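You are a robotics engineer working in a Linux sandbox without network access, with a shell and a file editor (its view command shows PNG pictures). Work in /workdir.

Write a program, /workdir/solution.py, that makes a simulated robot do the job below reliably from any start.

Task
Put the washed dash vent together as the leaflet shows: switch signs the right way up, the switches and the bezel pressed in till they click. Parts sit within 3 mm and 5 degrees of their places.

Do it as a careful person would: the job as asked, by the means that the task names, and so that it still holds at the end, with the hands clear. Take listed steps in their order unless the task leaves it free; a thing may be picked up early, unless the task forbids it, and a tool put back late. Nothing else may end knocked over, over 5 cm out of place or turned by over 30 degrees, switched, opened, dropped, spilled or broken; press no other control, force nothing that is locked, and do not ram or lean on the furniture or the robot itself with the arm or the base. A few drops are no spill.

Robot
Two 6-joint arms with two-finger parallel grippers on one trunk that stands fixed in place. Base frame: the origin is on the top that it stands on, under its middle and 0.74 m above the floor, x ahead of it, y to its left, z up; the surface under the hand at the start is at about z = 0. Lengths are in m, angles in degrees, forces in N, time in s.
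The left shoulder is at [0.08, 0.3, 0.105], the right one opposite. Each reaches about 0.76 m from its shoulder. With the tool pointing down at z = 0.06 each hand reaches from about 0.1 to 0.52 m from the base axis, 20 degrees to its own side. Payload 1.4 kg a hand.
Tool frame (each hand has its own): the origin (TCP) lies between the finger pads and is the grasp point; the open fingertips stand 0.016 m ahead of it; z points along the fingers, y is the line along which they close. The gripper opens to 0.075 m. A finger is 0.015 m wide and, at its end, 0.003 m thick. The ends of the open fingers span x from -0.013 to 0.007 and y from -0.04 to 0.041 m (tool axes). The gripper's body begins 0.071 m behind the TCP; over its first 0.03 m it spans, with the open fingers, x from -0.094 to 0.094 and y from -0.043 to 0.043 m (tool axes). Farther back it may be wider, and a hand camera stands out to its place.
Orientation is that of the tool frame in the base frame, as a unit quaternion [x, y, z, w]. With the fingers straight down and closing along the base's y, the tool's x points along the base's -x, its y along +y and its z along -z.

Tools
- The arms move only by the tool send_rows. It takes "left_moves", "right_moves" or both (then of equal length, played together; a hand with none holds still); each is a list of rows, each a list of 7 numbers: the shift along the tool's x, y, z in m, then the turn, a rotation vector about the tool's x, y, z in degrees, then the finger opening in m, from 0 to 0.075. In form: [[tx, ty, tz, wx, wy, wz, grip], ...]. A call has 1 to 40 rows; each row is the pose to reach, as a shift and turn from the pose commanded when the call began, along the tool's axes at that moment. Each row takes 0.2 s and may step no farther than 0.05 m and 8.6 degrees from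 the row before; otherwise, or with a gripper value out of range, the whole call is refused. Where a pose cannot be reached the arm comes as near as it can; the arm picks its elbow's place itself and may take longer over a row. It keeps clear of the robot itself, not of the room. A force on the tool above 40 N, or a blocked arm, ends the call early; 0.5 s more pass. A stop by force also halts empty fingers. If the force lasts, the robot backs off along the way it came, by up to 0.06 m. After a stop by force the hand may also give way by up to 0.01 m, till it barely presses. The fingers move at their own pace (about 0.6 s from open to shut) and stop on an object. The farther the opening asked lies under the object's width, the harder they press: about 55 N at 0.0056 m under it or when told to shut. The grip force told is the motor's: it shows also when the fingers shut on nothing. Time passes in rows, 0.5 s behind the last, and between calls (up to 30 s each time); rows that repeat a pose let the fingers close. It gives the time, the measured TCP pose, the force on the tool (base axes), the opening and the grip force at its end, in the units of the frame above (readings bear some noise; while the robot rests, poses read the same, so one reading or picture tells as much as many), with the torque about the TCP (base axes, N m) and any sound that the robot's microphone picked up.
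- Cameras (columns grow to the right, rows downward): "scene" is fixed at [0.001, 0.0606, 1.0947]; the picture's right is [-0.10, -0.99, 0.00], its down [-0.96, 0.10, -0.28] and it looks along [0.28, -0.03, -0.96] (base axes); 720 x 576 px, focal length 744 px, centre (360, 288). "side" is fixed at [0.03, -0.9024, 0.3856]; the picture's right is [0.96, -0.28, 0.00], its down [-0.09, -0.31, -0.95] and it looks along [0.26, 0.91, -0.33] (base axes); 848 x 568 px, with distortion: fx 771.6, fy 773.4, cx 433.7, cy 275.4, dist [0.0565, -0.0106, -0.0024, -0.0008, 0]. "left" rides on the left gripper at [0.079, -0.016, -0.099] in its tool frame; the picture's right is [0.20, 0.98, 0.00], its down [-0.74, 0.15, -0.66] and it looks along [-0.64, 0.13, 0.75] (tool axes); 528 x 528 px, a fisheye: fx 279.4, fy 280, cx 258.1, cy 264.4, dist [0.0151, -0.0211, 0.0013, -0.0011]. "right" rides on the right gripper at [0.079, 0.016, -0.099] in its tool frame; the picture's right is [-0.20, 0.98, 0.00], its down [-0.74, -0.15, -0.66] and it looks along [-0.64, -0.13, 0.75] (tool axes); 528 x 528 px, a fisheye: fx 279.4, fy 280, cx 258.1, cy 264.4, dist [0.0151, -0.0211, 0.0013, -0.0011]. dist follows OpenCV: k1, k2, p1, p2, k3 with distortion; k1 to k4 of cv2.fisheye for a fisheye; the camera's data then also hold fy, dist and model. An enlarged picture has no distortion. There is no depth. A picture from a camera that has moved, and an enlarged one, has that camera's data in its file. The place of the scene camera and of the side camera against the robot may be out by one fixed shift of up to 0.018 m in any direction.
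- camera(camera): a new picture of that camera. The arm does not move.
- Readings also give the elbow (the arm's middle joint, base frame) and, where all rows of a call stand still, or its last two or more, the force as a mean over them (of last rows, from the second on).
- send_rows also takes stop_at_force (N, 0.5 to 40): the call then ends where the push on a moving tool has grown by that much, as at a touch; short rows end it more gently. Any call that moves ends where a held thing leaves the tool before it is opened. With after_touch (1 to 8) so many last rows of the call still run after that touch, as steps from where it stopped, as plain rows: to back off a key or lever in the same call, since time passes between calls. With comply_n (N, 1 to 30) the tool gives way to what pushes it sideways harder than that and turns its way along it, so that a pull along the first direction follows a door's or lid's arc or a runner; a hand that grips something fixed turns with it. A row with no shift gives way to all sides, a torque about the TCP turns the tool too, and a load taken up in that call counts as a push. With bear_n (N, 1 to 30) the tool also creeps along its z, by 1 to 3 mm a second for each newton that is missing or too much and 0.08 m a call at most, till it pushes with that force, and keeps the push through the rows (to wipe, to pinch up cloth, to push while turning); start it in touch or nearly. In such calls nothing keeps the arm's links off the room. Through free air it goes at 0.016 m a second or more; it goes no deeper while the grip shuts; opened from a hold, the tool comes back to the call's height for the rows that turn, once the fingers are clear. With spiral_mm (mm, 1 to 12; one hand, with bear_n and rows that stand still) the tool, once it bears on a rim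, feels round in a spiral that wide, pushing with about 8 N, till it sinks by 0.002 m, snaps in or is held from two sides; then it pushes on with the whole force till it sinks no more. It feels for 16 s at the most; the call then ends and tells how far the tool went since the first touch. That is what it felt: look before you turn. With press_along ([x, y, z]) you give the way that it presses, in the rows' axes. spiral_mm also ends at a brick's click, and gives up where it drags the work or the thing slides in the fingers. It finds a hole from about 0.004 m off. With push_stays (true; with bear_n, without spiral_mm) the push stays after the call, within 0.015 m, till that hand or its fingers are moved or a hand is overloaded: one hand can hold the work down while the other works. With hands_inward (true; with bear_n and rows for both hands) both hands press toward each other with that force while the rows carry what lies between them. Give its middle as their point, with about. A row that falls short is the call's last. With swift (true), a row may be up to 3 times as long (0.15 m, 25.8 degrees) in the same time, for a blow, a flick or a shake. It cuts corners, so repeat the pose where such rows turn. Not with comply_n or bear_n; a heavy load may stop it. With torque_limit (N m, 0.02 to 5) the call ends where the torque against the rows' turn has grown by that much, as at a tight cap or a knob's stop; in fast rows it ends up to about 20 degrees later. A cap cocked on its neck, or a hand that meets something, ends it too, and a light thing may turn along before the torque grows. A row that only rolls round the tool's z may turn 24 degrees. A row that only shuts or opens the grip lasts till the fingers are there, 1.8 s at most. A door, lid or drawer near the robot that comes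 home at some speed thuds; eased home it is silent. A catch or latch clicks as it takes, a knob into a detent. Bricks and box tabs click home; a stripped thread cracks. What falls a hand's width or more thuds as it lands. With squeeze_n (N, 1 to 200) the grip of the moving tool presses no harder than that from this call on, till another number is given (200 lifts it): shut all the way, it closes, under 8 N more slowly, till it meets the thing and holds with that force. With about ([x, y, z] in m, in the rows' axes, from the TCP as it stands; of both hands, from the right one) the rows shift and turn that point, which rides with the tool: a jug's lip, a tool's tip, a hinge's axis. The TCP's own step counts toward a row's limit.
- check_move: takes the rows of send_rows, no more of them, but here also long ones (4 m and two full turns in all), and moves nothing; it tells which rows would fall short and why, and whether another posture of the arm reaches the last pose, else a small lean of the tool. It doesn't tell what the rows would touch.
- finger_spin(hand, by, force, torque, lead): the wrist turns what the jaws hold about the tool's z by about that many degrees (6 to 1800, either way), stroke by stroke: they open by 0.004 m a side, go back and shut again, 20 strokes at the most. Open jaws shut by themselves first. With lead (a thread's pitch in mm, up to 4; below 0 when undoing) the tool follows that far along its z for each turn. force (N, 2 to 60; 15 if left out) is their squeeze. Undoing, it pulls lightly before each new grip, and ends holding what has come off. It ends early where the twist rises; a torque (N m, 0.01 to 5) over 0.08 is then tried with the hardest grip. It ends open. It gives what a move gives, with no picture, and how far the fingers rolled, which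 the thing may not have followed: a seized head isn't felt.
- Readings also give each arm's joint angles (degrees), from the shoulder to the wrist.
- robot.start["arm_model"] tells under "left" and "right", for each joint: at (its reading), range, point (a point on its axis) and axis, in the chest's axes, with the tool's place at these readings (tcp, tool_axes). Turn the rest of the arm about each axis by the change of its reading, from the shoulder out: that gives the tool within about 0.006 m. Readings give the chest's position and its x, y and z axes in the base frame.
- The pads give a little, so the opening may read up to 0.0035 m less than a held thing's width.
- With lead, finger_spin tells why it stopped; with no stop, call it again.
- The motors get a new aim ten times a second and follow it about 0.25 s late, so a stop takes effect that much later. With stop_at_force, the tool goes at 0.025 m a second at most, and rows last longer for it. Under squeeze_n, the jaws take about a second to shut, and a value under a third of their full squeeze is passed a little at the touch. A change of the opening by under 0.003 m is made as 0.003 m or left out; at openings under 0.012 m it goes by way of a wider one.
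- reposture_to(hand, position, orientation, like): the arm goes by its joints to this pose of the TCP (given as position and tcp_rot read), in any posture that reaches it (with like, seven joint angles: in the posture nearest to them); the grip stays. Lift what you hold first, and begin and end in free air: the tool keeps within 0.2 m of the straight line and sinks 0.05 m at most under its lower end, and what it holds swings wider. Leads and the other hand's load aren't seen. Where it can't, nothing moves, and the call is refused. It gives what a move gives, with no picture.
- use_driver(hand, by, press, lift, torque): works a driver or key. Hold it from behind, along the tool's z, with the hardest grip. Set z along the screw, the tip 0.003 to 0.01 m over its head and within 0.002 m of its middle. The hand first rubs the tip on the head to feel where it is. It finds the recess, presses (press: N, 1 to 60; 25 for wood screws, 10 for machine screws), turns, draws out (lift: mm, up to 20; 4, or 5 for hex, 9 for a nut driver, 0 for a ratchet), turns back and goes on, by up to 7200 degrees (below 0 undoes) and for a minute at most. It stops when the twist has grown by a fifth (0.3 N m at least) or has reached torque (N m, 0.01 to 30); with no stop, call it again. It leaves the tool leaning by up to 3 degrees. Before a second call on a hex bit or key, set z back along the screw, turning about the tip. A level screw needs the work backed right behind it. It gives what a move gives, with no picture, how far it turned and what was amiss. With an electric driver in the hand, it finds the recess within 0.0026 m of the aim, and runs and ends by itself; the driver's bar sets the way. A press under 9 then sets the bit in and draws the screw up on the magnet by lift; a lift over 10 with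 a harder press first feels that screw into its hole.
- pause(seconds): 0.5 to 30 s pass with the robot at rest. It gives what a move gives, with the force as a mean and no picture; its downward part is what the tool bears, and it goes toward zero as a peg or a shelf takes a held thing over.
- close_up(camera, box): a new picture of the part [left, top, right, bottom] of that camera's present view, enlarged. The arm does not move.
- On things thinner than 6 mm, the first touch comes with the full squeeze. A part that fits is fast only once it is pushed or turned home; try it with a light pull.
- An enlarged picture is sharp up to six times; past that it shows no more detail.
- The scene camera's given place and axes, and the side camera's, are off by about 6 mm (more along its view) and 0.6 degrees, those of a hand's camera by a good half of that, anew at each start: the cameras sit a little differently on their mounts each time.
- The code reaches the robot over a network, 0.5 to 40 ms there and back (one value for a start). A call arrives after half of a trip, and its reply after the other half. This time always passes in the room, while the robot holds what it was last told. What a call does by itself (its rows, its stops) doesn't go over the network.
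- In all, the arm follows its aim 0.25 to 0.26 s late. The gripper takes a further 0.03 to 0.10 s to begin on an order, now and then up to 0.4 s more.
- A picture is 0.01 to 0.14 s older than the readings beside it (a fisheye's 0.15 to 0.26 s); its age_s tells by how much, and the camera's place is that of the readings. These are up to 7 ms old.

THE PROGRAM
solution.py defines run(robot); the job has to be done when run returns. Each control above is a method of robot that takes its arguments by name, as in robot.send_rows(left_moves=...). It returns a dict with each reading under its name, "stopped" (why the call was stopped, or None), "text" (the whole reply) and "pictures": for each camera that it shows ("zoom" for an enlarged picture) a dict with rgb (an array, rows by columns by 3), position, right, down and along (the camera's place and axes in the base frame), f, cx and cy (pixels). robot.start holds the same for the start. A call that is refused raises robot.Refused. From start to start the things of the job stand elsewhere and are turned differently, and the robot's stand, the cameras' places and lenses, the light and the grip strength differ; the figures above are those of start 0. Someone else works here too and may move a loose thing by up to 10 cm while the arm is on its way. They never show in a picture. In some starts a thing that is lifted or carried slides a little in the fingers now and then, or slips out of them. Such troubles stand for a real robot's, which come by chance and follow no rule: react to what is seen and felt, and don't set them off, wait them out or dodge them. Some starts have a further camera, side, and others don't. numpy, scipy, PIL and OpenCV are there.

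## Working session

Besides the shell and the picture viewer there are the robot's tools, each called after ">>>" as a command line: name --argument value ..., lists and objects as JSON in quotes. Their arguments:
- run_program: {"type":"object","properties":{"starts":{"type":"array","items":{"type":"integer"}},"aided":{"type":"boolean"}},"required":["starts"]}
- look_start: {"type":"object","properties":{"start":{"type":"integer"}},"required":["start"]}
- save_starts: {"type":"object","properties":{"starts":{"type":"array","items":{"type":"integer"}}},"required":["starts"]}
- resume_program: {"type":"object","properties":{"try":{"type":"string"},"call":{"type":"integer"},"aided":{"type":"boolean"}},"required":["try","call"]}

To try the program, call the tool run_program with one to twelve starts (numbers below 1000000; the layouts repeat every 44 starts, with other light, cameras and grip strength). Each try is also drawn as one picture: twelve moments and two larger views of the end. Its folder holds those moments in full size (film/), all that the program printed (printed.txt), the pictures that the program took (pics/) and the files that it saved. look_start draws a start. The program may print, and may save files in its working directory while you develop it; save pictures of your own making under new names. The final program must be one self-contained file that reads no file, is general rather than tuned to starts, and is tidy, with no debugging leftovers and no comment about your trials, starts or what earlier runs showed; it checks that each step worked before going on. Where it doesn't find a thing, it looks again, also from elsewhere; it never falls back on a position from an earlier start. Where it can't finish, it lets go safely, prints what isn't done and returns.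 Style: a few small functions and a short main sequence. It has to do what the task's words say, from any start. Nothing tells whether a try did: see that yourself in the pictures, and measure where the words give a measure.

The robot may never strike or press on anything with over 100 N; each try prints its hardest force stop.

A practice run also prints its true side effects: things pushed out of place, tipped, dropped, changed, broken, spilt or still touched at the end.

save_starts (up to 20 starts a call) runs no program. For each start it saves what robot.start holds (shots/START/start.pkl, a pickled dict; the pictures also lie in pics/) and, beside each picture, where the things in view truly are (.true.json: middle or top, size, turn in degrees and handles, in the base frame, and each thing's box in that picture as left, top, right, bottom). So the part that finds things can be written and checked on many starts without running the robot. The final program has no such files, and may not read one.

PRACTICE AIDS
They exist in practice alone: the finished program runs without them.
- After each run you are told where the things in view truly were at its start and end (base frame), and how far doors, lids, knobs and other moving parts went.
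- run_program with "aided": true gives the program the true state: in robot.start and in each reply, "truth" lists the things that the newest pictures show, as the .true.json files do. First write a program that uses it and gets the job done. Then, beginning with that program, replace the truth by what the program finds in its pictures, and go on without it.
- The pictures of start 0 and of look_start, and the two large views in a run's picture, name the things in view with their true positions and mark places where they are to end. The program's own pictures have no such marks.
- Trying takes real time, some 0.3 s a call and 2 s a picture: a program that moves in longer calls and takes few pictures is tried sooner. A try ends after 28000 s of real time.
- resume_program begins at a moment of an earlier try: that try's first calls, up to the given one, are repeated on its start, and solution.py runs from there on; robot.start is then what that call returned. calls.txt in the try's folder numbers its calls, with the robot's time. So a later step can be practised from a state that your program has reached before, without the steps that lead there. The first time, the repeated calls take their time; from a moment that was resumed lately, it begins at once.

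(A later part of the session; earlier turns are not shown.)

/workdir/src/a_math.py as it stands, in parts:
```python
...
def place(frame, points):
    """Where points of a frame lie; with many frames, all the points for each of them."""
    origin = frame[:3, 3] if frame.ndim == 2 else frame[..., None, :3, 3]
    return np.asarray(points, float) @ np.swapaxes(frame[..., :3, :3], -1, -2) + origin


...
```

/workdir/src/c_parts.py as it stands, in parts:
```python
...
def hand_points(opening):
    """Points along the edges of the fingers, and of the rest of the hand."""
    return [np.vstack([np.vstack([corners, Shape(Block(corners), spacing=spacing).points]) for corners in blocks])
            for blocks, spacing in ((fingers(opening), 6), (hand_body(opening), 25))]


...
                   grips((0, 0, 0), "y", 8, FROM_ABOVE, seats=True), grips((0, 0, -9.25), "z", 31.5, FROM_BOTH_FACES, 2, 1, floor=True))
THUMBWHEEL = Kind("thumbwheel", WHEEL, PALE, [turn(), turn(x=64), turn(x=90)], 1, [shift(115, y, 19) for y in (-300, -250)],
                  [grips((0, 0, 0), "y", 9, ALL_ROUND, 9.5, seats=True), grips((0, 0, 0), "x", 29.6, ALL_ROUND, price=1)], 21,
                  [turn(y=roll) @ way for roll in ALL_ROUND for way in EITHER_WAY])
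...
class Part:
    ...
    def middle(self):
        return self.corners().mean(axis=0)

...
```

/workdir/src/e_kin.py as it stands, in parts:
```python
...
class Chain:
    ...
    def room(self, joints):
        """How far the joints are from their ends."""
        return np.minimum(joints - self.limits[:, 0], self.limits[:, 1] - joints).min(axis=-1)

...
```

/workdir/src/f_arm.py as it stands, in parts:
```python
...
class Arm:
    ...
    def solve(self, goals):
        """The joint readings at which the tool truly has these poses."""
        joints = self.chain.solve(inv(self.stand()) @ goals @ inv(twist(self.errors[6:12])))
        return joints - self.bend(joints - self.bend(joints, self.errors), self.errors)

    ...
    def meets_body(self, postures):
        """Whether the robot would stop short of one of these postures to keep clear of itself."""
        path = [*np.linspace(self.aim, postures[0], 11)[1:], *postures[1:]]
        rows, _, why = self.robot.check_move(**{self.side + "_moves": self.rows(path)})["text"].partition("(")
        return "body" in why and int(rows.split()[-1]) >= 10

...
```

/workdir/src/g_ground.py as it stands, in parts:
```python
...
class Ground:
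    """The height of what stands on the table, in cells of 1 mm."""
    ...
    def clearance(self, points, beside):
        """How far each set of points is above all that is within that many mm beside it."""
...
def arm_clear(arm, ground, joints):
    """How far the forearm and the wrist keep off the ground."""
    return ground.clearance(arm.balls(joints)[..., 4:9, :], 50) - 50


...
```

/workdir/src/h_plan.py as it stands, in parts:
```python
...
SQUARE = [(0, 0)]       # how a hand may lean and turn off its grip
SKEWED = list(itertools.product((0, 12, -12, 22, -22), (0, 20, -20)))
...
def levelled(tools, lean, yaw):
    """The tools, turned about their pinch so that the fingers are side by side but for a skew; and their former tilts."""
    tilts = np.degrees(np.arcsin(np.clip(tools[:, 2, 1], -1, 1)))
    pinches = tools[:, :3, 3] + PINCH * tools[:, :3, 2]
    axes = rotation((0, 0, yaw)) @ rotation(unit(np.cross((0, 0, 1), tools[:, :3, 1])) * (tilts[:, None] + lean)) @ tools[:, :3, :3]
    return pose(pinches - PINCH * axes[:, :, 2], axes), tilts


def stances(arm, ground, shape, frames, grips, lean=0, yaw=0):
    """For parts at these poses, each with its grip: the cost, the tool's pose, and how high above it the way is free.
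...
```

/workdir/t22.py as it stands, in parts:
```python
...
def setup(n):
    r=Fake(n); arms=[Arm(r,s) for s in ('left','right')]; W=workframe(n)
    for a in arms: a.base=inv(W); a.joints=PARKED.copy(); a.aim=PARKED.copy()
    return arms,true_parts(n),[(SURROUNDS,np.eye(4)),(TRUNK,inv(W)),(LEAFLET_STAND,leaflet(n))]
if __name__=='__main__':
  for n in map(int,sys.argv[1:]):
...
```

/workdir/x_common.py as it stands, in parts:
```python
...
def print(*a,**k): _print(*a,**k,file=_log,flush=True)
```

```bash
cd /workdir && cat > t51.py <<'EOF'
from t22 import *
def why(n,kind,near,skews=SQUARE,top=14):
    arms,parts,fixed=setup(n); part=min((p for p in parts if p.kind is kind),key=lambda p:norm(p.frame[:2,3]-near))
    g=Ground(fixed+[(p.shape,p.frame) for p in parts if p is not part and p.kind is not SHORT]); print('layout',n,kind.name,'base',place(inv(arms[0].base),part.middle()).round()); out=[]
    for a in arms:
        for gr in kind.grips:
          for sk in skews:
            T=part.frame@gr['pose']
            if T[2,2]>-0.5 or abs(T[2,1])>0.5 or (gr['floor'] and sk!=(0,0)): continue
            T=levelled(T[None],*sk)[0][0]; tips,body=(place(T,p) for p in hand_points(round(gr['width']+12))); rise=max(0,-g.clearance(tips,2)); T[2,3]+=rise; j=a.solve(T)
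            bad=dict(room=max(0,3-a.chain.room(j)),rise=max(0,rise-4.5),body=max(0,7-g.clearance(body,7)-rise),arm=max(0,-arm_clear(a,g,j)),self=20*a.meets_body([j]))
            c=stances(a,g,kind.shape,part.frame[None],np.array([gr]),*sk)
            out.append((sum(min(v,30) for v in bad.values()),'%s w%g at%s z%s x%s %s j%s %s cost %.0f lift %.0f'%(a.side[0],gr['width'],gr['pose'][:1,3].round(),T[:3,2].round(1),T[:3,0].round(1),sk,j.round(),{k:round(float(v)) for k,v in bad.items() if v},c[0][0],c[2][0])))
    for b,s in sorted(out)[:top]: print('  ',s.replace('  ',' '))
if __name__=='__main__':
    why(18,SLIDER,(4,181)); why(19,SLIDER,(-193,101)); why(0,THUMBWHEEL,(-145,-284),SKEWED,8); why(26,SLIDER,(-200,150),top=8)
EOF
python3 t51.py
```

```text
layout 18 slider vane base [274. 217.   4.]
   l w25 at[28.] z[ 0. -0. -1.] x[-1. -0.1 0. ] (0, 0) j[ 14.  9. 117. 54. 90. 17.] {'rise': 6} cost inf lift 50
   l w25 at[30.] z[-0.2 -0. -1. ] x[-1. -0.1 0.2] (0, 0) j[ 13. 18. 108. 64. 87. 15.] {'rise': 7} cost inf lift 50
   l w8 at[50.] z[ 0. -0. -1.] x[-1. -0.1 0. ] (0, 0) j[ 14. 14. 113. 53. 90. 17.] {'body': 7} cost inf lift 50
   l w25 at[26.] z[ 0.2 0. -1. ] x[-1. -0.1 -0.2] (0, 0) j[ 16. -0. 126. 45. 93. 19.] {'rise': 7} cost inf lift 50
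   l w25 at[33.] z[-0.3 -0. -0.9] x[-0.9 -0.  0.3] (0, 0) j[11. 28. 98. 73. 85. 14.] {'rise': 8} cost inf lift 50
   l w8 at[48.] z[ 0.2 0. -1. ] x[-1. -0.1 -0.2] (0, 0) j[ 16.  5. 123. 42. 93. 18.] {'body': 10} cost inf lift 50
   l w25 at[-33.] z[ 0.3 0. -0.9] x[-0.9 -0. -0.3] (0, 0) j[ 25. -22. 143. 41. 99. 27.] {'rise': 11, 'body': 1} cost inf lift 58
   l w25 at[23.] z[ 0.3 0. -0.9] x[-0.9 -0. -0.3] (0, 0) j[ 19. -10. 135. 35. 97. 21.] {'rise': 8, 'body': 4} cost inf lift 51
   l w25 at[-35.] z[ 0.5 0. -0.9] x[-0.9 -0. -0.5] (0, 0) j[ 31. -32. 150. 35. 106. 30.] {'rise': 10, 'body': 2} cost inf lift 110
   l w25 at[-30.] z[ 0.2 0. -1. ] x[-1. -0.1 -0.2] (0, 0) j[ 21. -13. 135. 48. 94. 24.] {'rise': 13} cost inf lift 51
   l w25 at[-28.] z[ 0. -0. -1.] x[-1. -0.1 0. ] (0, 0) j[ 18. -3. 128. 55. 90. 21.] {'rise': 14} cost inf lift 50
   l w8 at[45.] z[ 0.3 0. -0.9] x[-0.9 -0. -0.3] (0, 0) j[ 18. -3. 132. 31. 97. 20.] {'body': 16} cost inf lift 50
   l w25 at[-26.] z[-0.2 -0. -1. ] x[-1. -0.1 0.2] (0, 0) j[ 16.  7. 120. 63. 87. 19.] {'rise': 16} cost inf lift 53
   l w25 at[21.] z[ 0.5 0. -0.9] x[-0.9 -0. -0.5] (0, 0) j[ 22. -18. 144. 26. 102. 22.] {'rise': 9, 'body': 10} cost inf lift 52
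layout 19 slider vane base [ 70. 133.   4.]
   l w8 at[-43.] z[-0.1 -0.5 -0.9] x[ 0.2 0.8 -0.5] (0, 0) j[ 87. -29. 153. 27. 81. -17.] {'self': 20} cost inf lift 109
   r w25 at[26.] z[ 0.  0.2 -1. ] x[-0.3 -0.9 -0.2] (0, 0) j[88. 46. 63. 61. 92. 14.] {'self': 20} cost inf lift 85
   l w25 at[23.] z[ 0.1 0.3 -0.9] x[0.3 0.9 0.3] (0, 0) j[ 94.  7. 130. 63. 94. -11.] {'arm': 905} cost inf lift 125
   l w25 at[26.] z[ 0.  0.2 -1. ] x[0.3 0.9 0.2] (0, 0) j[ 92. -4. 136. 57. 92. -14.] {'arm': 882} cost inf lift 50
   l w31.5 at[0.] z[ 0. -0. -1.] x[ 0.3 1. -0. ] (0, 0) j[ 91. -9. 138. 51. 90. -15.] {'arm': 865} cost inf lift 61
   r w31.5 at[0.] z[ 0. -0. -1.] x[-0.3 -1.  0. ] (0, 0) j[88. 50. 56. 73. 90. 14.] {'body': 5, 'arm': 10, 'self': 20} cost inf lift 125
   r w25 at[-26.] z[-0. -0.2 -1. ] x[-0.3 -0.9 0.2] (0, 0) j[88. 56. 48. 86. 88. 14.] {'room': 1, 'arm': 28, 'self': 20} cost inf lift 0
   l w25 at[-19.] z[-0.2 -0.6 -0.8] x[ 0.2 0.7 -0.6] (0, 0) j[ 80. -48. 163. 27. 74. -20.] {'body': 136, 'self': 20} cost inf lift 125
   l w25 at[-21.] z[-0.1 -0.5 -0.9] x[ 0.2 0.8 -0.5] (0, 0) j[ 86. -36. 156. 31. 80. -18.] {'body': 111, 'self': 20} cost inf lift 123
   l w25 at[-23.] z[-0.1 -0.3 -0.9] x[ 0.3 0.9 -0.3] (0, 0) j[ 89. -24. 148. 37. 84. -16.] {'body': 72, 'self': 20} cost inf lift 98
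   l w25 at[-23.] z[-0.1 -0.3 -0.9] x[-0.3 -0.9 0.3] (0, 0) j[ 75. -46. 163. 45. 80. 150.] {'room': 35, 'self': 20} cost inf lift 0
   l w25 at[-26.] z[-0. -0.2 -1. ] x[-0.3 -0.9 0.2] (0, 0) j[ 82. -35. 156. 49. 86. 156.] {'room': 41, 'self': 20} cost inf lift 0
   l w25 at[26.] z[ 0.  0.2 -1. ] x[-0.3 -0.9 -0.2] (0, 0) j[ 83. -27. 149. 67. 94. 157.] {'room': 42, 'self': 20} cost inf lift 0
   l w25 at[28.] z[ 0. -0. -1.] x[ 0.3 1. -0. ] (0, 0) j[ 90. -16. 143. 53. 90. -16.] {'body': 45, 'self': 20} cost inf lift 56
layout 0 thumbwheel base [ 125. -254.   15.]
   l w29.6 at[-0.] z[-0. -0.4 -0.9] x[-1. 0. 0.] (22, 20) j[77. 50. 59. 48. 85. 77.] {'self': 20} cost inf lift 83
   l w29.6 at[-0.] z[-0.1 -0.3 -0.9] x[-0.9 0.4 0. ] (22, 0) j[76. 59. 40. 61. 77. 57.] {'self': 20} cost inf lift 125
   l w29.6 at[-0.] z[-0.2 -0.4 -0.9] x[-1.  0.1 0.2] (22, 20) j[74. 55. 51. 54. 74. 74.] {'self': 20} cost inf lift 50
   l w29.6 at[-0.] z[-0.3 -0.3 -0.9] x[-0.9 0.1 0.3] (22, 20) j[71. 63. 39. 63. 64. 70.] {'self': 20} cost inf lift 50
   l w29.6 at[0.] z[ 0. -0.4 -0.9] x[-0.9 0.3 -0.2] (22, 0) j[78. 50. 58. 47. 87. 60.] {'self': 20} cost inf lift 125
   l w29.6 at[0.] z[ 0. -0.5 -0.9] x[-0.8 0.5 -0.3] (22, -20) j[79. 47. 65. 38. 86. 43.] {'self': 20} cost inf lift 125
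   l w29.6 at[0.] z[ 0.2 -0.6 -0.8] x[-0.8 0.4 -0.5] (22, -20) j[82. 39. 79. 23. 94. 45.] {'self': 20} cost inf lift 125
   l w29.6 at[0.] z[ 0.3 -0.6 -0.7] x[-0.7 0.3 -0.6] (22, -20) j[ 84. 35. 90. 10. 103. 46.] {'self': 20} cost inf lift 125
layout 26 slider vane base [ 48. 146.   4.]
   l w25 at[-23.] z[-0.2 -0.3 -0.9] x[ 0.6 0.7 -0.3] (0, 0) j[ 98. -28. 150. 41. 80. -30.] {} cost 29 lift 98
   l w8 at[-43.] z[-0.3 -0.4 -0.9] x[ 0.6 0.7 -0.5] (0, 0) j[ 95. -32. 153. 32. 73. -32.] {'body': 10} cost inf lift 109
   l w25 at[-19.] z[-0.4 -0.5 -0.8] x[ 0.5 0.6 -0.6] (0, 0) j[ 81. -47. 161. 36. 61. -42.] {'self': 20} cost inf lift 125
   l w25 at[-21.] z[-0.3 -0.4 -0.9] x[ 0.6 0.7 -0.5] (0, 0) j[ 91. -38. 156. 38. 72. -35.] {'self': 20} cost inf lift 123
   l w25 at[28.] z[ 0. -0. -1.] x[ 0.6 0.8 -0. ] (0, 0) j[100. -20. 145. 54. 90. -30.] {'self': 20} cost inf lift 56
   l w25 at[30.] z[-0.1 -0.1 -1. ] x[ 0.6 0.8 -0.2] (0, 0) j[ 93. -31. 150. 52. 84. -37.] {'self': 20} cost inf lift 76
   l w25 at[33.] z[-0.2 -0.3 -0.9] x[ 0.6 0.7 -0.3] (0, 0) j[ 83. -41. 154. 52. 76. -45.] {'self': 20} cost inf lift 93
   l w31.5 at[2.] z[-0.1 -0.1 -1. ] x[ 0.6 0.8 -0.2] (0, 0) j[ 98. -24. 147. 48. 85. -32.] {'self': 20} cost inf lift 76
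```

```bash
cd /workdir && ls && wc -l src/*.py && cat build.py && cat x_dev.py && cat x_r1.py
```

```text
bak
base0.py
body.pkl
build.py
cal1.pkl
cal2.pkl
dev.py
e1.py
e2.py
ed.py
lg.sh
lib.py
log.txt
mkres.py
mont.py
ov.pkl
p1.py
p2.py
p_a.txt
p_b.txt
par_fix.pkl
pics
plan_all.txt
runs
self.pkl
shots
sm.py
sn.py
solution.py
src
src_old1
src_old2
src_old3
st1.py
st2.py
start0
sw.pkl
t1.py
t10.py
t11.py
t12.py
t13.py
t14.py
t15.py
t16.py
t17.py
t18.py
t2.py
t20.py
t21.py
t22.py
t23.py
t24.py
t25.py
t26.py
t27.py
t28.py
t29.py
t3.py
t30.py
t31.py
t32.py
t33.py
t34.py
t35.py
t36.py
t37.py
t38.py
t39.py
t4.py
t40.py
t41.py
t42.py
t43.py
t44.py
t45.py
t46.py
t47.py
t48.py
t49.py
t5.py
t50.py
t51.py
t6.py
t7.py
t8.py
t9.py
tr.py
v
vl.py
x_cal.py
x_common.py
x_dev.py
x_fr.py
x_g.py
x_pr.py
x_r1.py
x_r2.py
x_r3.py
x_r4.py
x_r5.py
x_r6.py
x_res.py
x_s.py
x_sv.py
x_turn.py
x_v1.py
x_v2.py
x_v3.py
   85 src/a_math.py
  128 src/b_shape.py
  229 src/c_parts.py
  179 src/d_vision.py
   65 src/e_kin.py
  192 src/f_arm.py
   77 src/g_ground.py
  159 src/h_plan.py
  132 src/i_survey.py
  155 src/j_bench.py
  136 src/k_seeing.py
  221 src/l_skills.py
  120 src/m_main.py
 1878 total
import sys,glob
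parts=[f for f in sorted(glob.glob('/workdir/src/*.py'))]
txt='\n'.join(open(f).read().rstrip('\n')+'\n' for f in parts)
for extra in sys.argv[1:]: txt+='\n\n'+open(extra).read()
open('/workdir/solution.py','w').write(txt)
print(len(txt.splitlines()),'lines')
import os, time, pickle, sys, traceback
np.set_printoptions(precision=1, suppress=True, linewidth=200)
_log=open('log.txt','w'); _clock=[0.0]; _t0=time.time(); _truth=[[]]; _W=[None]; _n=[0]
def note(*a): print('%6.1f'%_clock[0],*a,file=_log,flush=True)
sys.stderr=_log
ALL=[SHORT]*4+[SLIDER]*2+[LONG]*4+[THUMBWHEEL]*2+[HAZARD_SWITCH,DEMISTER_SWITCH,LOCK_SWITCH,FRONT]
class Spy:
    def __init__(s,robot):
        s.robot,s.start,s.Refused=robot,robot.start,robot.Refused; _truth[0]=T=robot.start.get('truth',[])
        for nm,dy,ds in (('short vane',275,(-30,2,34,66)),('long vane',-275,(-20,12,76,140))):
            for t in T:
                if t['name']==nm and t['tilt']==0 and _W[0] is None:
                    c=np.array(t['centre'])*1000; xs=[c[0]-d for d in ds if abs((c[0]-d-20+25)%50-25)<1.5 and 200<c[0]-d<330]
                    if xs: _W[0]=np.array([xs[0],c[1]+dy,0])
    def __getattr__(s,name):
        def call(**k):
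            r=getattr(s.robot,name)(**k); _n[0]+=1; _clock[0]=r.get('clock',_clock[0])
            if r.get('truth') and r.get('pictures'): _truth[0]=r['truth']
            if name=='send_rows':
                extra={a:b for a,b in k.items() if 'moves' not in a}
                if r['stopped'] or 'bear_n' in extra or any(w in r['text'] for w in ('click','thud','sound','heard')):
                    note('   CALL',_n[0],extra and list(extra),r['stopped'],'|',' / '.join(l[:260] for l in r['text'].splitlines() if not l.startswith(('left_','right_','chest','clock','truth')))[:500])
            return r
        return call
def true_of(part,frame=None):
    if _W[0] is None: return None
    frame=part.frame if frame is None else frame; cs=part.shape.corners; mid=place(frame,(cs.max(0)+cs.min(0))/2)
    T=[t for t in _truth[0] if t['name'].endswith(part.kind.name) and 'centre' in t]
    if not T: return None
    t=min(T,key=lambda t:norm(np.array(t['centre'])*1000-_W[0]-mid)); c=np.array(t['centre'])*1000-_W[0]
    return dict(centre=c,err=mid-c,tilt=t['tilt'],yaw=t['yaw'],mytilt=np.degrees(np.arccos(np.clip(frame[2,2],-1,1))))
def vs(part,frame=None):
    t=true_of(part,frame)
    return '' if t is None else 'TRUE %s err %s tilt %d/%d yaw %d'%(t['centre'].round(),t['err'],t['tilt'],t['mytilt'],t['yaw'])
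def _draw(pic, items, others=()):
    im=np.clip(255*(pic.rgb[:,:,::-1]/255.)**0.7,0,255).astype(np.uint8).copy()
    for k,(shape,frame) in enumerate(items):
        for u in pic.edges_of(shape,frame,others,most=250)[1]:
            cv2.circle(im,(int(round(u[0]*16)),int(round(u[1]*16))),10,[(0,255,0),(255,0,255)][k%2],-1,cv2.LINE_AA,4)
    return im
_snaps=[0]
def _name(shape):
    for k,v in globals().items():
        if v is shape: return k
def snap(name,pic,items,others=(),**keep):
    _snaps[0]+=1; tag='s%03d_%s'%(_snaps[0],name); print('         [%s]'%tag,file=_log,flush=True)
    cv2.imwrite(tag+'.jpg',_draw(pic,items,others))
    if keep: pickle.dump(dict(keep,png=cv2.imencode('.png',pic.rgb)[1],blocked=cv2.imencode('.png',pic.blocked)[1],focal=pic.focal,centre=pic.centre,fisheye=pic.fisheye,
        items=[(_name(s),f) for s,f in items],others=[(_name(s),f) for s,f in others if _name(s)],truth=_truth[0],W=_W[0]),open(tag+'.pkl','wb'))
def _flat(o):
    if isinstance(o,(Kind,Shape)): return ('G',_name(o))
    if isinstance(o,Spy): return ('S',)
    return None
def keep(bench):
    memo={}
    def enc(o):
        if _flat(o): return _flat(o)
        if isinstance(o,list): return ('L',[enc(x) for x in o])
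        if isinstance(o,tuple): return ('T',[enc(x) for x in o])
        if type(o).__name__ in ('Bench','Arm','Chain','Part','SceneCamera','Picture','Fit'):
            if id(o) in memo: return ('R',id(o))
            memo[id(o)]=1; return ('O',type(o).__name__,id(o),{k:enc(v) for k,v in o.__dict__.items() if k not in('maps','reply')})
        return ('V',o)
    pickle.dump((enc(bench),_W[0]),open('state_%d.pkl'%_n[0],'wb')); note('state',_n[0])
def restore(robot,path):
    memo={}
    def dec(e):
        if e[0]=='G': return globals()[e[1]]
        if e[0]=='S': return robot
        if e[0]=='L': return [dec(x) for x in e[1]]
        if e[0]=='T': return tuple(dec(x) for x in e[1])
        if e[0]=='R': return memo[e[1]]
        if e[0]=='V': return e[1]
        o=memo[e[2]]=object.__new__(globals()[e[1]]); o.__dict__.update({k:dec(v) for k,v in e[3].items()}); e[1]=='Picture' and setattr(o,'maps',{}); return o
    e,_W[0]=pickle.load(open(path,'rb')); _n[0]=int(path.split('_')[-1][:-4]); return dec(e)
_run=run; _persist=persist
def persist(bench,action,*a,**k):
    r=_persist(bench,action,*a,**k)
    if action is install: note('done' if r else 'FAILED',a[0].name,a[1][:2,3],'real %.0f'%(time.time()-_t0)); keep(bench)
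    return r
def run(robot): _run(Spy(robot))
```

```bash
cd /workdir && cat src/a_math.py src/b_shape.py src/c_parts.py
```

```text
"""Assembles the dash vent as its leaflet shows.

Lengths are in mm and angles in degrees; a pose is a 4 x 4 matrix. Parts are found by fitting their
edges in pictures. The hand cameras guide every grasp and every placing, and check each result.
"""
import contextlib
import functools
import itertools

import cv2
import numpy as np
from numpy.linalg import inv, norm
from scipy.spatial import ConvexHull
from scipy.spatial.transform import Rotation


# ---------------------------------------------------------------- poses

def pose(origin=(0, 0, 0), axes=np.eye(3)):
    result = np.zeros(np.broadcast_shapes(np.shape(origin)[:-1], np.shape(axes)[:-2]) + (4, 4))
    result[..., :3, :3], result[..., :3, 3], result[..., 3, 3] = axes, origin, 1
    return result


def rotation(vectors):
    """The matrices of rotation vectors."""
    return Rotation.from_rotvec(np.radians(vectors).reshape(-1, 3)).as_matrix().reshape(np.shape(vectors) + (3,))


def shift(x=0.0, y=0.0, z=0.0):
    return pose((x, y, z))


def turn(x=0.0, y=0.0, z=0.0):
    return pose(axes=rotation((x, y, z)))


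def yaws(angles):
    """Turns about z."""
    return pose(axes=rotation(np.outer(angles, (0, 0, 1))))


def twist(steps):
    """The poses of shifts with rotation vectors."""
    steps = np.asarray(steps, float)
    return pose(steps[..., :3], rotation(steps[..., 3:]))


def gap(start, end):
    """The shift and rotation vector from one pose to another, in the axes of the first."""
    step = inv(start) @ end
    turned = Rotation.from_matrix(step[..., :3, :3].reshape(-1, 3, 3)).as_rotvec(degrees=True)
    return np.concatenate([step[..., :3, 3], turned.reshape(step.shape[:-2] + (3,))], axis=-1)


def place(frame, points):
    """Where points of a frame lie; with many frames, all the points for each of them."""
    origin = frame[:3, 3] if frame.ndim == 2 else frame[..., None, :3, 3]
    return np.asarray(points, float) @ np.swapaxes(frame[..., :3, :3], -1, -2) + origin


def upright(frame):
    """A pose, set level on the table."""
    return shift(*frame[:2, 3]) @ turn(z=np.degrees(np.arctan2(frame[1, 0], frame[0, 0])))


def unit(vectors):
    return vectors / (norm(vectors, axis=-1, keepdims=True) + 1e-12)


def carry(frame):
    """The matrix that tells a small shift and turn in the axes of this pose."""
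    back = frame[:3, :3].T
    lever = np.radians(np.cross(np.eye(3), frame[:3, 3])).T
    return np.block([[back, back @ lever], [np.zeros((3, 3)), back]])


def spread(*sizes):
    """The covariance of independent errors of these sizes."""
    return np.diag(np.square(np.array(sizes, float)))


def told_in(frame, doubt):
    """The covariance of a small shift and turn, told in the axes of this pose."""
    return carry(frame) @ doubt @ carry(frame).T

# ---------------------------------------------------------------- shapes

class Block:
    """A convex solid."""

    def __init__(self, corners):
        hull = ConvexHull(corners)
        self.corners = hull.points[hull.vertices]
        self.planes = np.unique(hull.equations.round(5), axis=0)
        self.edges, self.rings = [], []
        for face, (simplex, others) in enumerate(zip(hull.simplices, hull.neighbors)):
            for skipped, other in enumerate(others):
                one, two = hull.equations[face, :3], hull.equations[other, :3]
                if other > face and one @ two < 0.9999:
                    self.edges.append((*hull.points[np.delete(simplex, skipped)], one, two))

    def depth(self, points):
        return -(points @ self.planes[:, :3].T + self.planes[:, 3]).max(axis=1)

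    def hides(self, points, eye):
        start = points @ self.planes[:, :3].T + self.planes[:, 3] + 0.05
        slope = (eye - points) @ self.planes[:, :3].T + 1e-9
        crossing = -start / slope
        enter = np.where(slope < 0, crossing, 0).max(axis=1)
        return np.maximum(enter, 0) < np.where(slope > 0, crossing, 1).min(axis=1)


class Plate:
    """A flat top with holes, seen from above. Outlines are lists of (x, y)."""

    def __init__(self, outline, holes, top, bottom):
        self.top, self.bottom, self.low = top, bottom, np.min(outline, axis=0) - 1
        self.corners = np.array([(x, y, z) for x, y in outline for z in (top, bottom)])
        self.solid = np.zeros(self.cell(np.max(outline, axis=0) + 1)[::-1], np.uint8)
        self.rings = [np.c_[ring, np.full(len(ring), top)] for ring in [outline] + holes]
        self.edges, up = [], np.array([0, 0, 1.0])
        for number, ring in enumerate([outline] + holes):
            cv2.fillPoly(self.solid, [self.cell(np.array(ring))], 1 if number == 0 else 2)
            self.edges += [(np.r_[a, top], np.r_[b, top], up, up) for a, b in zip(ring, np.roll(ring, -1, axis=0))]

    def cell(self, points):
        return np.round((points - self.low) * 4).astype(np.int32)

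    def under(self, points):
        """What lies under each point: 0 nothing, 1 the plate, 2 a hole in it."""
        column, row = np.clip(self.cell(points[:, :2]), 0, np.array(self.solid.shape[::-1]) - 1).T
        return self.solid[row, column]

    def depth(self, points):
        return np.full(len(points), -np.inf)

    def pierced(self, points):
        """Whether any of the points lies well inside it."""
        solid = np.all([self.under(points + corner) == 1 for corner in box(4, 4, 0)], axis=0)
        return (solid & (points[:, 2] < self.top - 3)).any()

    def hides(self, points, eye):
        part = (self.top - points[:, 2]) / (eye[2] - points[:, 2] + 1e-9)
        crossed = self.under(points + part[:, None] * (eye - points))
        return (points[:, 2] < self.top - 0.05) & ((crossed == 1) | (crossed == 0) & (self.under(points) > 0))


class Shape:
    """Solids, with points spaced along their edges."""

    def __init__(self, *solids, spacing=1.0):
        self.solids, rows = solids, []
        self.corners = np.vstack([solid.corners for solid in solids])
        for solid in solids:
            for start, end, one, two in solid.edges:
                count = max(1, round(norm(end - start) / spacing))
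                points = start + np.outer((np.arange(count) + 0.5) / count, end - start)
                for other in solids:
                    if other is not solid:
                        points = points[other.depth(points) < -0.02]
                rows += [np.r_[point, unit(end - start), one, two] for point in points]
        self.points, self.along, self.one, self.two = np.hsplit(np.array(rows).reshape(-1, 12), 4)
        self.sharp = (self.one * self.two).sum(axis=1) < 0.6
        self.sharp |= (self.one == self.two).all(axis=1)

    def hides(self, points, eye):
        return np.any([solid.hides(points, eye) for solid in self.solids], axis=0)

    def showing(self, eye):
        """Which edge points show from that place."""
        sight = unit(eye - self.points)
        one, two = (sight * self.one).sum(axis=1) > 0.02, (sight * self.two).sum(axis=1) > 0.02
        seen = np.flatnonzero((one ^ two) | (one & two & self.sharp))
        return seen[~self.hides(self.points[seen], eye)]


def box(x, y, z):
    """Corners of a box; a side is given by its two ends or, about zero, by its length."""
    return np.array(list(itertools.product(*[(-s / 2, s / 2) if np.isscalar(s) else s for s in (x, y, z)])), float)


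def around(points, margin):
    """The corners of a box that holds these points with a margin."""
    return box(*zip(points.min(axis=0) - margin, points.max(axis=0) + margin))


def oblong(x, y, size_x, size_y, radius=0.0):
    arc = np.radians(np.linspace(0, 90, 5 if radius else 1))
    ring = []
    for quarter, (sign_x, sign_y) in enumerate(((1, 1), (-1, 1), (-1, -1), (1, -1))):
        middle = np.array([x + sign_x * (size_x / 2 - radius), y + sign_y * (size_y / 2 - radius)])
        ring += [middle + radius * np.array([np.cos(a), np.sin(a)]) for a in arc + quarter * np.pi / 2]
    return ring


def circle(x, y, radius, sides=12):
    return [np.array([x + radius * np.cos(a), y + radius * np.sin(a)]) for a in np.arange(sides) * 2 * np.pi / sides]


def notched(x, y, size_x, size_y, notches_x, depth_x, notches_y, depth_y, width):
    """An oblong with notches that run out along x (at the given y) and along y (at the given x)."""
    ring = []
    for sign in (1, -1):
        for half, other, notches, depth, order in ((size_x / 2, size_y / 2, notches_x, depth_x, 1),
                                                   (size_y / 2, size_x / 2, notches_y, depth_y, -1)):
            side = [(half, -other)]
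            for at in notches:
                side += [(half, at - width / 2), (half + depth, at - width / 2),
                         (half + depth, at + width / 2), (half, at + width / 2)]
            ring += [np.array([x, y]) + sign * np.array((a, b) if order == 1 else (-b, a)) for a, b in side]
    return ring


# ---------------------------------------------------------------- the vent
# The work frame lies on the table under the housing's middle, with y along the housing.

TOP, RACK_TOP = 68.0, 12.0


def unseen(corners):
    block = Block(corners)
    block.edges = []
    return block


def housing_top():
    holes = [oblong(x, 0, 18, 22) for x in (-27, 0, 27)]
    for side in (1, -1):
        holes += [notched(0, side * 67, 76, 86, (-19, 19), 8, (-23, 0, 23), 7, 4.6),
                  notched(0, side * 131, 34, 11, (), 0, (0,), 5, 5.6),
                  circle(36, side * 131, 3.35), circle(-36, side * 131, 3.35)]
    return Plate(oblong(0, 0, 100, 294, 6), holes, TOP, 0)


def racks():
    pockets = [oblong(165, y, 19, 23) for y in (-327, -275, -223)] + [oblong(115, y, 26, 10.4) for y in (-300, -250)]
    return [Plate(oblong(60, 275, 210, 116, 3), [oblong(x, 275, 5.4, 85.2) for x in (44, 108)], RACK_TOP, 0),
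            Plate(oblong(69.8, -275, 244.4, 160, 3), pockets, RACK_TOP, 0)]


HOUSING = Shape(housing_top(), spacing=1.5)
RACKS = Shape(*racks(), spacing=2)
FIXTURES = Shape(*HOUSING.solids, *RACKS.solids, Plate(oblong(0, 0, 116, 339.6, 2), [], 7, 0),
                 unseen(box(99, 293, (0, TOP - 0.3))), unseen(box(50, 335, (0, 27))), spacing=2)

SURROUNDS = Shape(*HOUSING.solids, *RACKS.solids, unseen(box(116, 340, (0, 7))), unseen(box((500, 540), 1800, (0, 1000))),
                  *(unseen(box(50, (side * 147, side * 168), (0, 27))) for side in (1, -1)))
TRUNK = Shape(unseen(box((-300, 12), 44, (0, 1000))),
              *(unseen([(x, y, z) for x, y in circle(*ring) for z in (0, top)])
                for *ring, top in ((0, 0, 52, 50), (0, 0, 40, 110), (60, 300, 40, 150), (60, -300, 40, 150))),
              *(unseen(box((24, 96), (y - 100, y + 100), (0, 2))) for y in (300, -300)))
LEAFLET = Shape(Plate(oblong(150, 0, 300, 423), [], 0, -3), spacing=4)
LEANING = turn(y=-60)
LEAFLET_STAND = Shape(*(unseen(box((x - 3, 200), 425, (0, 12 + min(x + 10, 150) * 1.74))) for x in range(0, 150, 10)))


def bevelled(x, y, low, high, bevel):
    sizes = np.array([x, y, high - low]) - 2 * bevel * (1 - np.eye(3))
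    return Block(np.vstack([box(*size) for size in sizes]) + (0, 0, (low + high) / 2))


def vane(length, height, span, *knob):
    """A vane along x, with its origin on the middle of its upper edge and a tab at each end."""
    return Shape(bevelled(length, 4, -height, 0, 0.9), Block(box(span, 3.6, (13 - height, 21 - height))), *knob)


def drum(sides, *sizes):
    """A round body along y, from the radius and the length of each of its steps."""
    return Block([(x, y, z) for radius, length in sizes for y in (-length / 2, length / 2) for x, z in circle(0, 0, radius, sides)])


def bezel():
    holes = [oblong(0, 0, 79.6, 27.5)]
    for side in (1, -1):
        holes += [oblong(0, side * 67, 73.4, 87.9), oblong(0, side * 131, 30.2, 12.6)]
    return Shape(Plate(oblong(0, 0, 110, 302, 8), holes, 0, -17), spacing=2)


def switch(*sign):
    """A switch, with its origin on its cap and x up its sign. Each outline of the sign is given by its left half."""
    outlines = [half + [(x, -y) for x, y in half[::-1] if y] for half in sign]
    return Shape(Block(np.vstack([box(24, 26, (-12, -1.5)), box(22, 24, (-12, 0))])), Block(box(17.2, 21.2, (-28, -11))),
                 *(Plate(outline, [], 0.05, 0) for outline in outlines), spacing=0.8)


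SHORT_VANE = vane(73.6, 23, 90)
LONG_VANE = vane(83.6, 25, 98)
SLIDER_VANE = Shape(bevelled(21.6, 8, -7.5, 6.5, 1.1), *LONG_VANE.solids)
WHEEL = Shape(drum(24, (14.9, 7.4), (14.1, 9)), drum(12, (2.4, 18.4)), spacing=0.8)
HAZARD = switch([(8.3, 0), (-7.35, 9.5)], [(2.95, 0), (-4.8, 5.1)])
DEMISTER = switch([(7.4, 5.85), (-2.45, 9.4), (-2.45, 4.45), (2.9, 4.45), (2.9, 2.45), (-2.45, 2.45), (-2.45, 1), (2.9, 1)],
                  [(-3.1, 1), (-8.1, 1)])
LOCK = switch([(8, 0), (7.3, 2), (5.3, 3.5), (2.6, 4.05), (1.7, 4.05), (1.7, 6.2), (-7.75, 6.2)],
              [(6.5, 0), (5.9, 1.3), (4.3, 2.25), (1.7, 2.5)])
BEZEL = bezel()


# ---------------------------------------------------------------- the hand, in its tool frame

PINCH = 11.0    # parts are gripped this far ahead of the TCP, 5 mm short of the fingertips


def fingers(opening):
    """Both fingers, as blocks between sections (z, x from, x to, inner face, outer face)."""
    sections = (16, -4.8, 6.1, 0, 2.9), (-11.4, -25.5, 6.3, 0, 7.5), (-50, -61.7, 8, 3.2, 22.1)
    return [np.vstack([box((x0, x1), side * (opening / 2 + np.array([inner, outer])), (z, z))
                       for z, x0, x1, inner, outer in pair]) for side in (1, -1) for pair in zip(sections, sections[1:])]


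def palm(opening):
    return box((-94, 14), 2 * max(45, opening / 2 + 28), (-95, -50))


def hand_body(opening):
    """The gripper's slide, its motor, the camera and the camera's stalk."""
    return [palm(opening), box((-76, -12), 62, (-175, -95)), box((74, 106), 66, (-126, -95)), box((-12, 80), 40, (-135, -108))]


@functools.cache
def hand_shape(opening):
    return Shape(*map(unseen, fingers(opening) + [palm(opening)]))


@functools.cache
def hand_points(opening):
    """Points along the edges of the fingers, and of the rest of the hand."""
    return [np.vstack([np.vstack([corners, Shape(Block(corners), spacing=spacing).points]) for corners in blocks])
            for blocks, spacing in ((fingers(opening), 6), (hand_body(opening), 25))]


# ---------------------------------------------------------------- the kinds of parts

GRIP = np.dtype([("pose", float, (4, 4)), ("width", float), ("price", float), ("seats", bool), ("floor", bool)])
FROM_ABOVE, ALL_ROUND = range(-50, 51, 10), range(0, 360, 10)
FROM_BOTH_FACES = [*range(-40, 41, 10), *range(140, 221, 10)]
ONE_WAY, EITHER_WAY, EVERY_WAY, ACROSS = yaws([0]), yaws((0, 180)), yaws(ALL_ROUND), turn(z=90)


def grips(at, across, width, pitches, short=0.0, price=0.0, seats=False, floor=False):
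    """Poses of the tool that close along a part's axis, on a point or that far short of it. Some can seat the part."""
    axis = {"x": turn(z=90), "y": np.eye(4), "z": turn(x=90)}[across]
    return np.array([(shift(*at) @ axis @ turn(y=180 + pitch) @ turn(z=flip) @ shift(z=-PINCH - short), width, price, seats, floor)
                     for pitch in pitches for flip in (0, 180)], GRIP)


def resting(shape, tilt):
    """The pose of a shape that lies on the table, so tilted, with its middle over the origin."""
    corners = place(tilt, shape.corners)
    return shift(*-(corners.max(axis=0) + corners.min(axis=0))[:2] / 2, -corners[:, 2].min()) @ tilt


class Kind:
    """What is known of a kind of part.

    tint bounds its first solid's colour against the table's: brightness, red over green, green over blue.
    tilts are the ways it can lie, of which the first so many are steady, and homes its places in the racks.
    twins are the turns that leave it as it is, and guises those that leave its outline so.
    travel is how far it goes down from the mouth of its place; push is the opening of the fingers that press it home.
    """

    def __init__(self, name, shape, tint, tilts, steady, homes, grip_sets, travel, twins=EITHER_WAY, guises=ONE_WAY, push=None):
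        self.name, self.shape, self.tint, self.homes = name, shape, np.array(tint), homes
        self.travel, self.twins, self.guises, self.push = travel, np.array(twins), guises, push
        self.rests, self.grips = np.array([resting(shape, tilt) for tilt in tilts]), np.concatenate(grip_sets)
        self.steady = (self.rests[:steady, None] @ self.twins[:2]).reshape(-1, 4, 4)
        self.radius = norm(shape.corners[:, :2], axis=1).max()
        self.yaws, self.leeway = yaws(np.arange(0, 360, min(10, 250 / self.radius))), max(16, self.radius / 3.2)
        self.fitting = {}

    def matches(self, tints):
        return ((tints > self.tint[0]) & (tints < self.tint[1])).all(axis=-1)

    def twin(self, frame, like):
        """That twin of a pose which is turned most like another pose."""
        twins = frame @ self.twins
        return twins[norm(gap(like, twins)[:, 3:], axis=1).argmin()]


def vane_kind(name, shape, tint, lying, homes, length, height, travel, *grip_sets):
    """A vane can also be taken near an end, by its faces or its edges, or by a tab with the hand leaning over the blade."""
    for end in (1, -1):
        tab = grips((end * (length / 2 + 8.2), 0, 17 - height), "z", 8, FROM_BOTH_FACES, 3, 4, floor=True)
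        grip_sets += (tab[(end * tab["pose"][:, 0, 0] < 0) & (end * tab["pose"][:, 0, 2] > -0.1)],
                      grips((end * 28, 0, -height / 2), "z", height, FROM_BOTH_FACES, 3, 0.5, floor=True),
                      grips((end * 28, 0, -5.5), "y", 4, FROM_ABOVE, price=1.5))
    return Kind(name, shape, tint, [turn(x=lying), turn()], 1, [shift(*home) @ ACROSS for home in homes], grip_sets, travel)


def switch_kind(name, shape, tint, pocket):
    tilts = [turn(), turn(x=76), turn(x=-76), turn(y=76), turn(y=-76), turn(x=180)]
    grip_sets = [grips((0, 0, -4.5), "y", 26, FROM_ABOVE, seats=True), grips((0, 0, -5.5), "y", 26, range(60, 301, 10)),
                 grips((0, 0, -5.5), "x", 24, ALL_ROUND), grips((0, 0, -22), "x", 17.2, range(130, 231, 10), price=0.5)]
    return Kind(name, shape, tint, tilts, 6, [shift(165, pocket, 30)], grip_sets, 15, ONE_WAY, yaws((0, 90, 180, 270)), push=0)


DARK, PALE = ((-1.9, -0.12, -0.14), (-0.6, 0.12, 0.1)), ((-0.5, -0.07, -0.1), (0.6, 0.07, 0.07))
BLADE_GRIPS = grips((0, 0, -5.5), "y", 4, FROM_ABOVE, seats=True)
SHORT = vane_kind("short vane", SHORT_VANE, DARK, 90, [(x, -275, 27) for x in (-30, 2, 34, 66)], 73.6, 23, 35.2, BLADE_GRIPS)
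LONG = vane_kind("long vane", LONG_VANE, PALE, 90, [(x, 275, 29) for x in (-20, 12, 76, 140)], 83.6, 25, 7.5, BLADE_GRIPS)
SLIDER = vane_kind("slider vane", SLIDER_VANE, ((-1.1, -0.7, -0.9), (0.1, -0.12, -0.25)), 83, [(x, 275, 29) for x in (44, 108)], 83.6, 25, 7.5,
                   grips((0, 0, 0), "y", 8, FROM_ABOVE, seats=True), grips((0, 0, -9.25), "z", 31.5, FROM_BOTH_FACES, 2, 1, floor=True))
THUMBWHEEL = Kind("thumbwheel", WHEEL, PALE, [turn(), turn(x=64), turn(x=90)], 1, [shift(115, y, 19) for y in (-300, -250)],
                  [grips((0, 0, 0), "y", 9, ALL_ROUND, 9.5, seats=True), grips((0, 0, 0), "x", 29.6, ALL_ROUND, price=1)], 21,
                  [turn(y=roll) @ way for roll in ALL_ROUND for way in EITHER_WAY])
HAZARD_SWITCH = switch_kind("hazard switch", HAZARD, ((-1.5, 0.75, -0.4), (-0.1, 1.9, 0.08)), -275)
DEMISTER_SWITCH = switch_kind("demister switch", DEMISTER, ((-1.1, 0.1, 0.66), (0, 0.42, 2.4)), -327)
LOCK_SWITCH = switch_kind("lock switch", LOCK, DARK, -223)
FRONT = Kind("bezel", BEZEL, ((-1.3, 0.3, 0), (-0.1, 0.8, 0.45)), [turn()], 1, [],
             [grips((x, 0, 0), "y", 46, range(-30, 31, 10), seats=True) for x in (-11.5, 11.5)], 9.5, push=36)
KINDS = {FRONT: 1, SLIDER: 2, HAZARD_SWITCH: 1, DEMISTER_SWITCH: 1, SHORT: 4, LOCK_SWITCH: 1, LONG: 4, THUMBWHEEL: 2}


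class Part:
    """A part and where it was last seen. It is sighted once it is known which way it lies, and seated once it is home."""

    def __init__(self, kind, frame):
        self.kind, self.shape, self.frame, self.score = kind, kind.shape, frame, 0.0
        self.sighted, self.seated, self.tries = False, False, 0

    def corners(self):
        return place(self.frame, self.shape.corners)

    def middle(self):
        return self.corners().mean(axis=0)

    def holds(self, point):
        """Whether a point lies in the part, or nearly."""
        return any(solid.depth(place(inv(self.frame), [point]))[0] > -5 for solid in self.shape.solids)

    def at_home(self):
        return any(norm((self.frame - home)[:3, 3]) < 3 for home in self.kind.homes)

    def on_housing(self):
        return (abs(self.middle()[:2]) < (50, 147)).all()

    def is_near(self, frame, distance, angle):
        off = gap(self.kind.twin(frame, self.frame), self.frame)
        return norm(off[:3]) < distance and norm(off[3:]) < angle

    def move(self, frame):
        self.frame = self.kind.twin(frame, self.frame)
```

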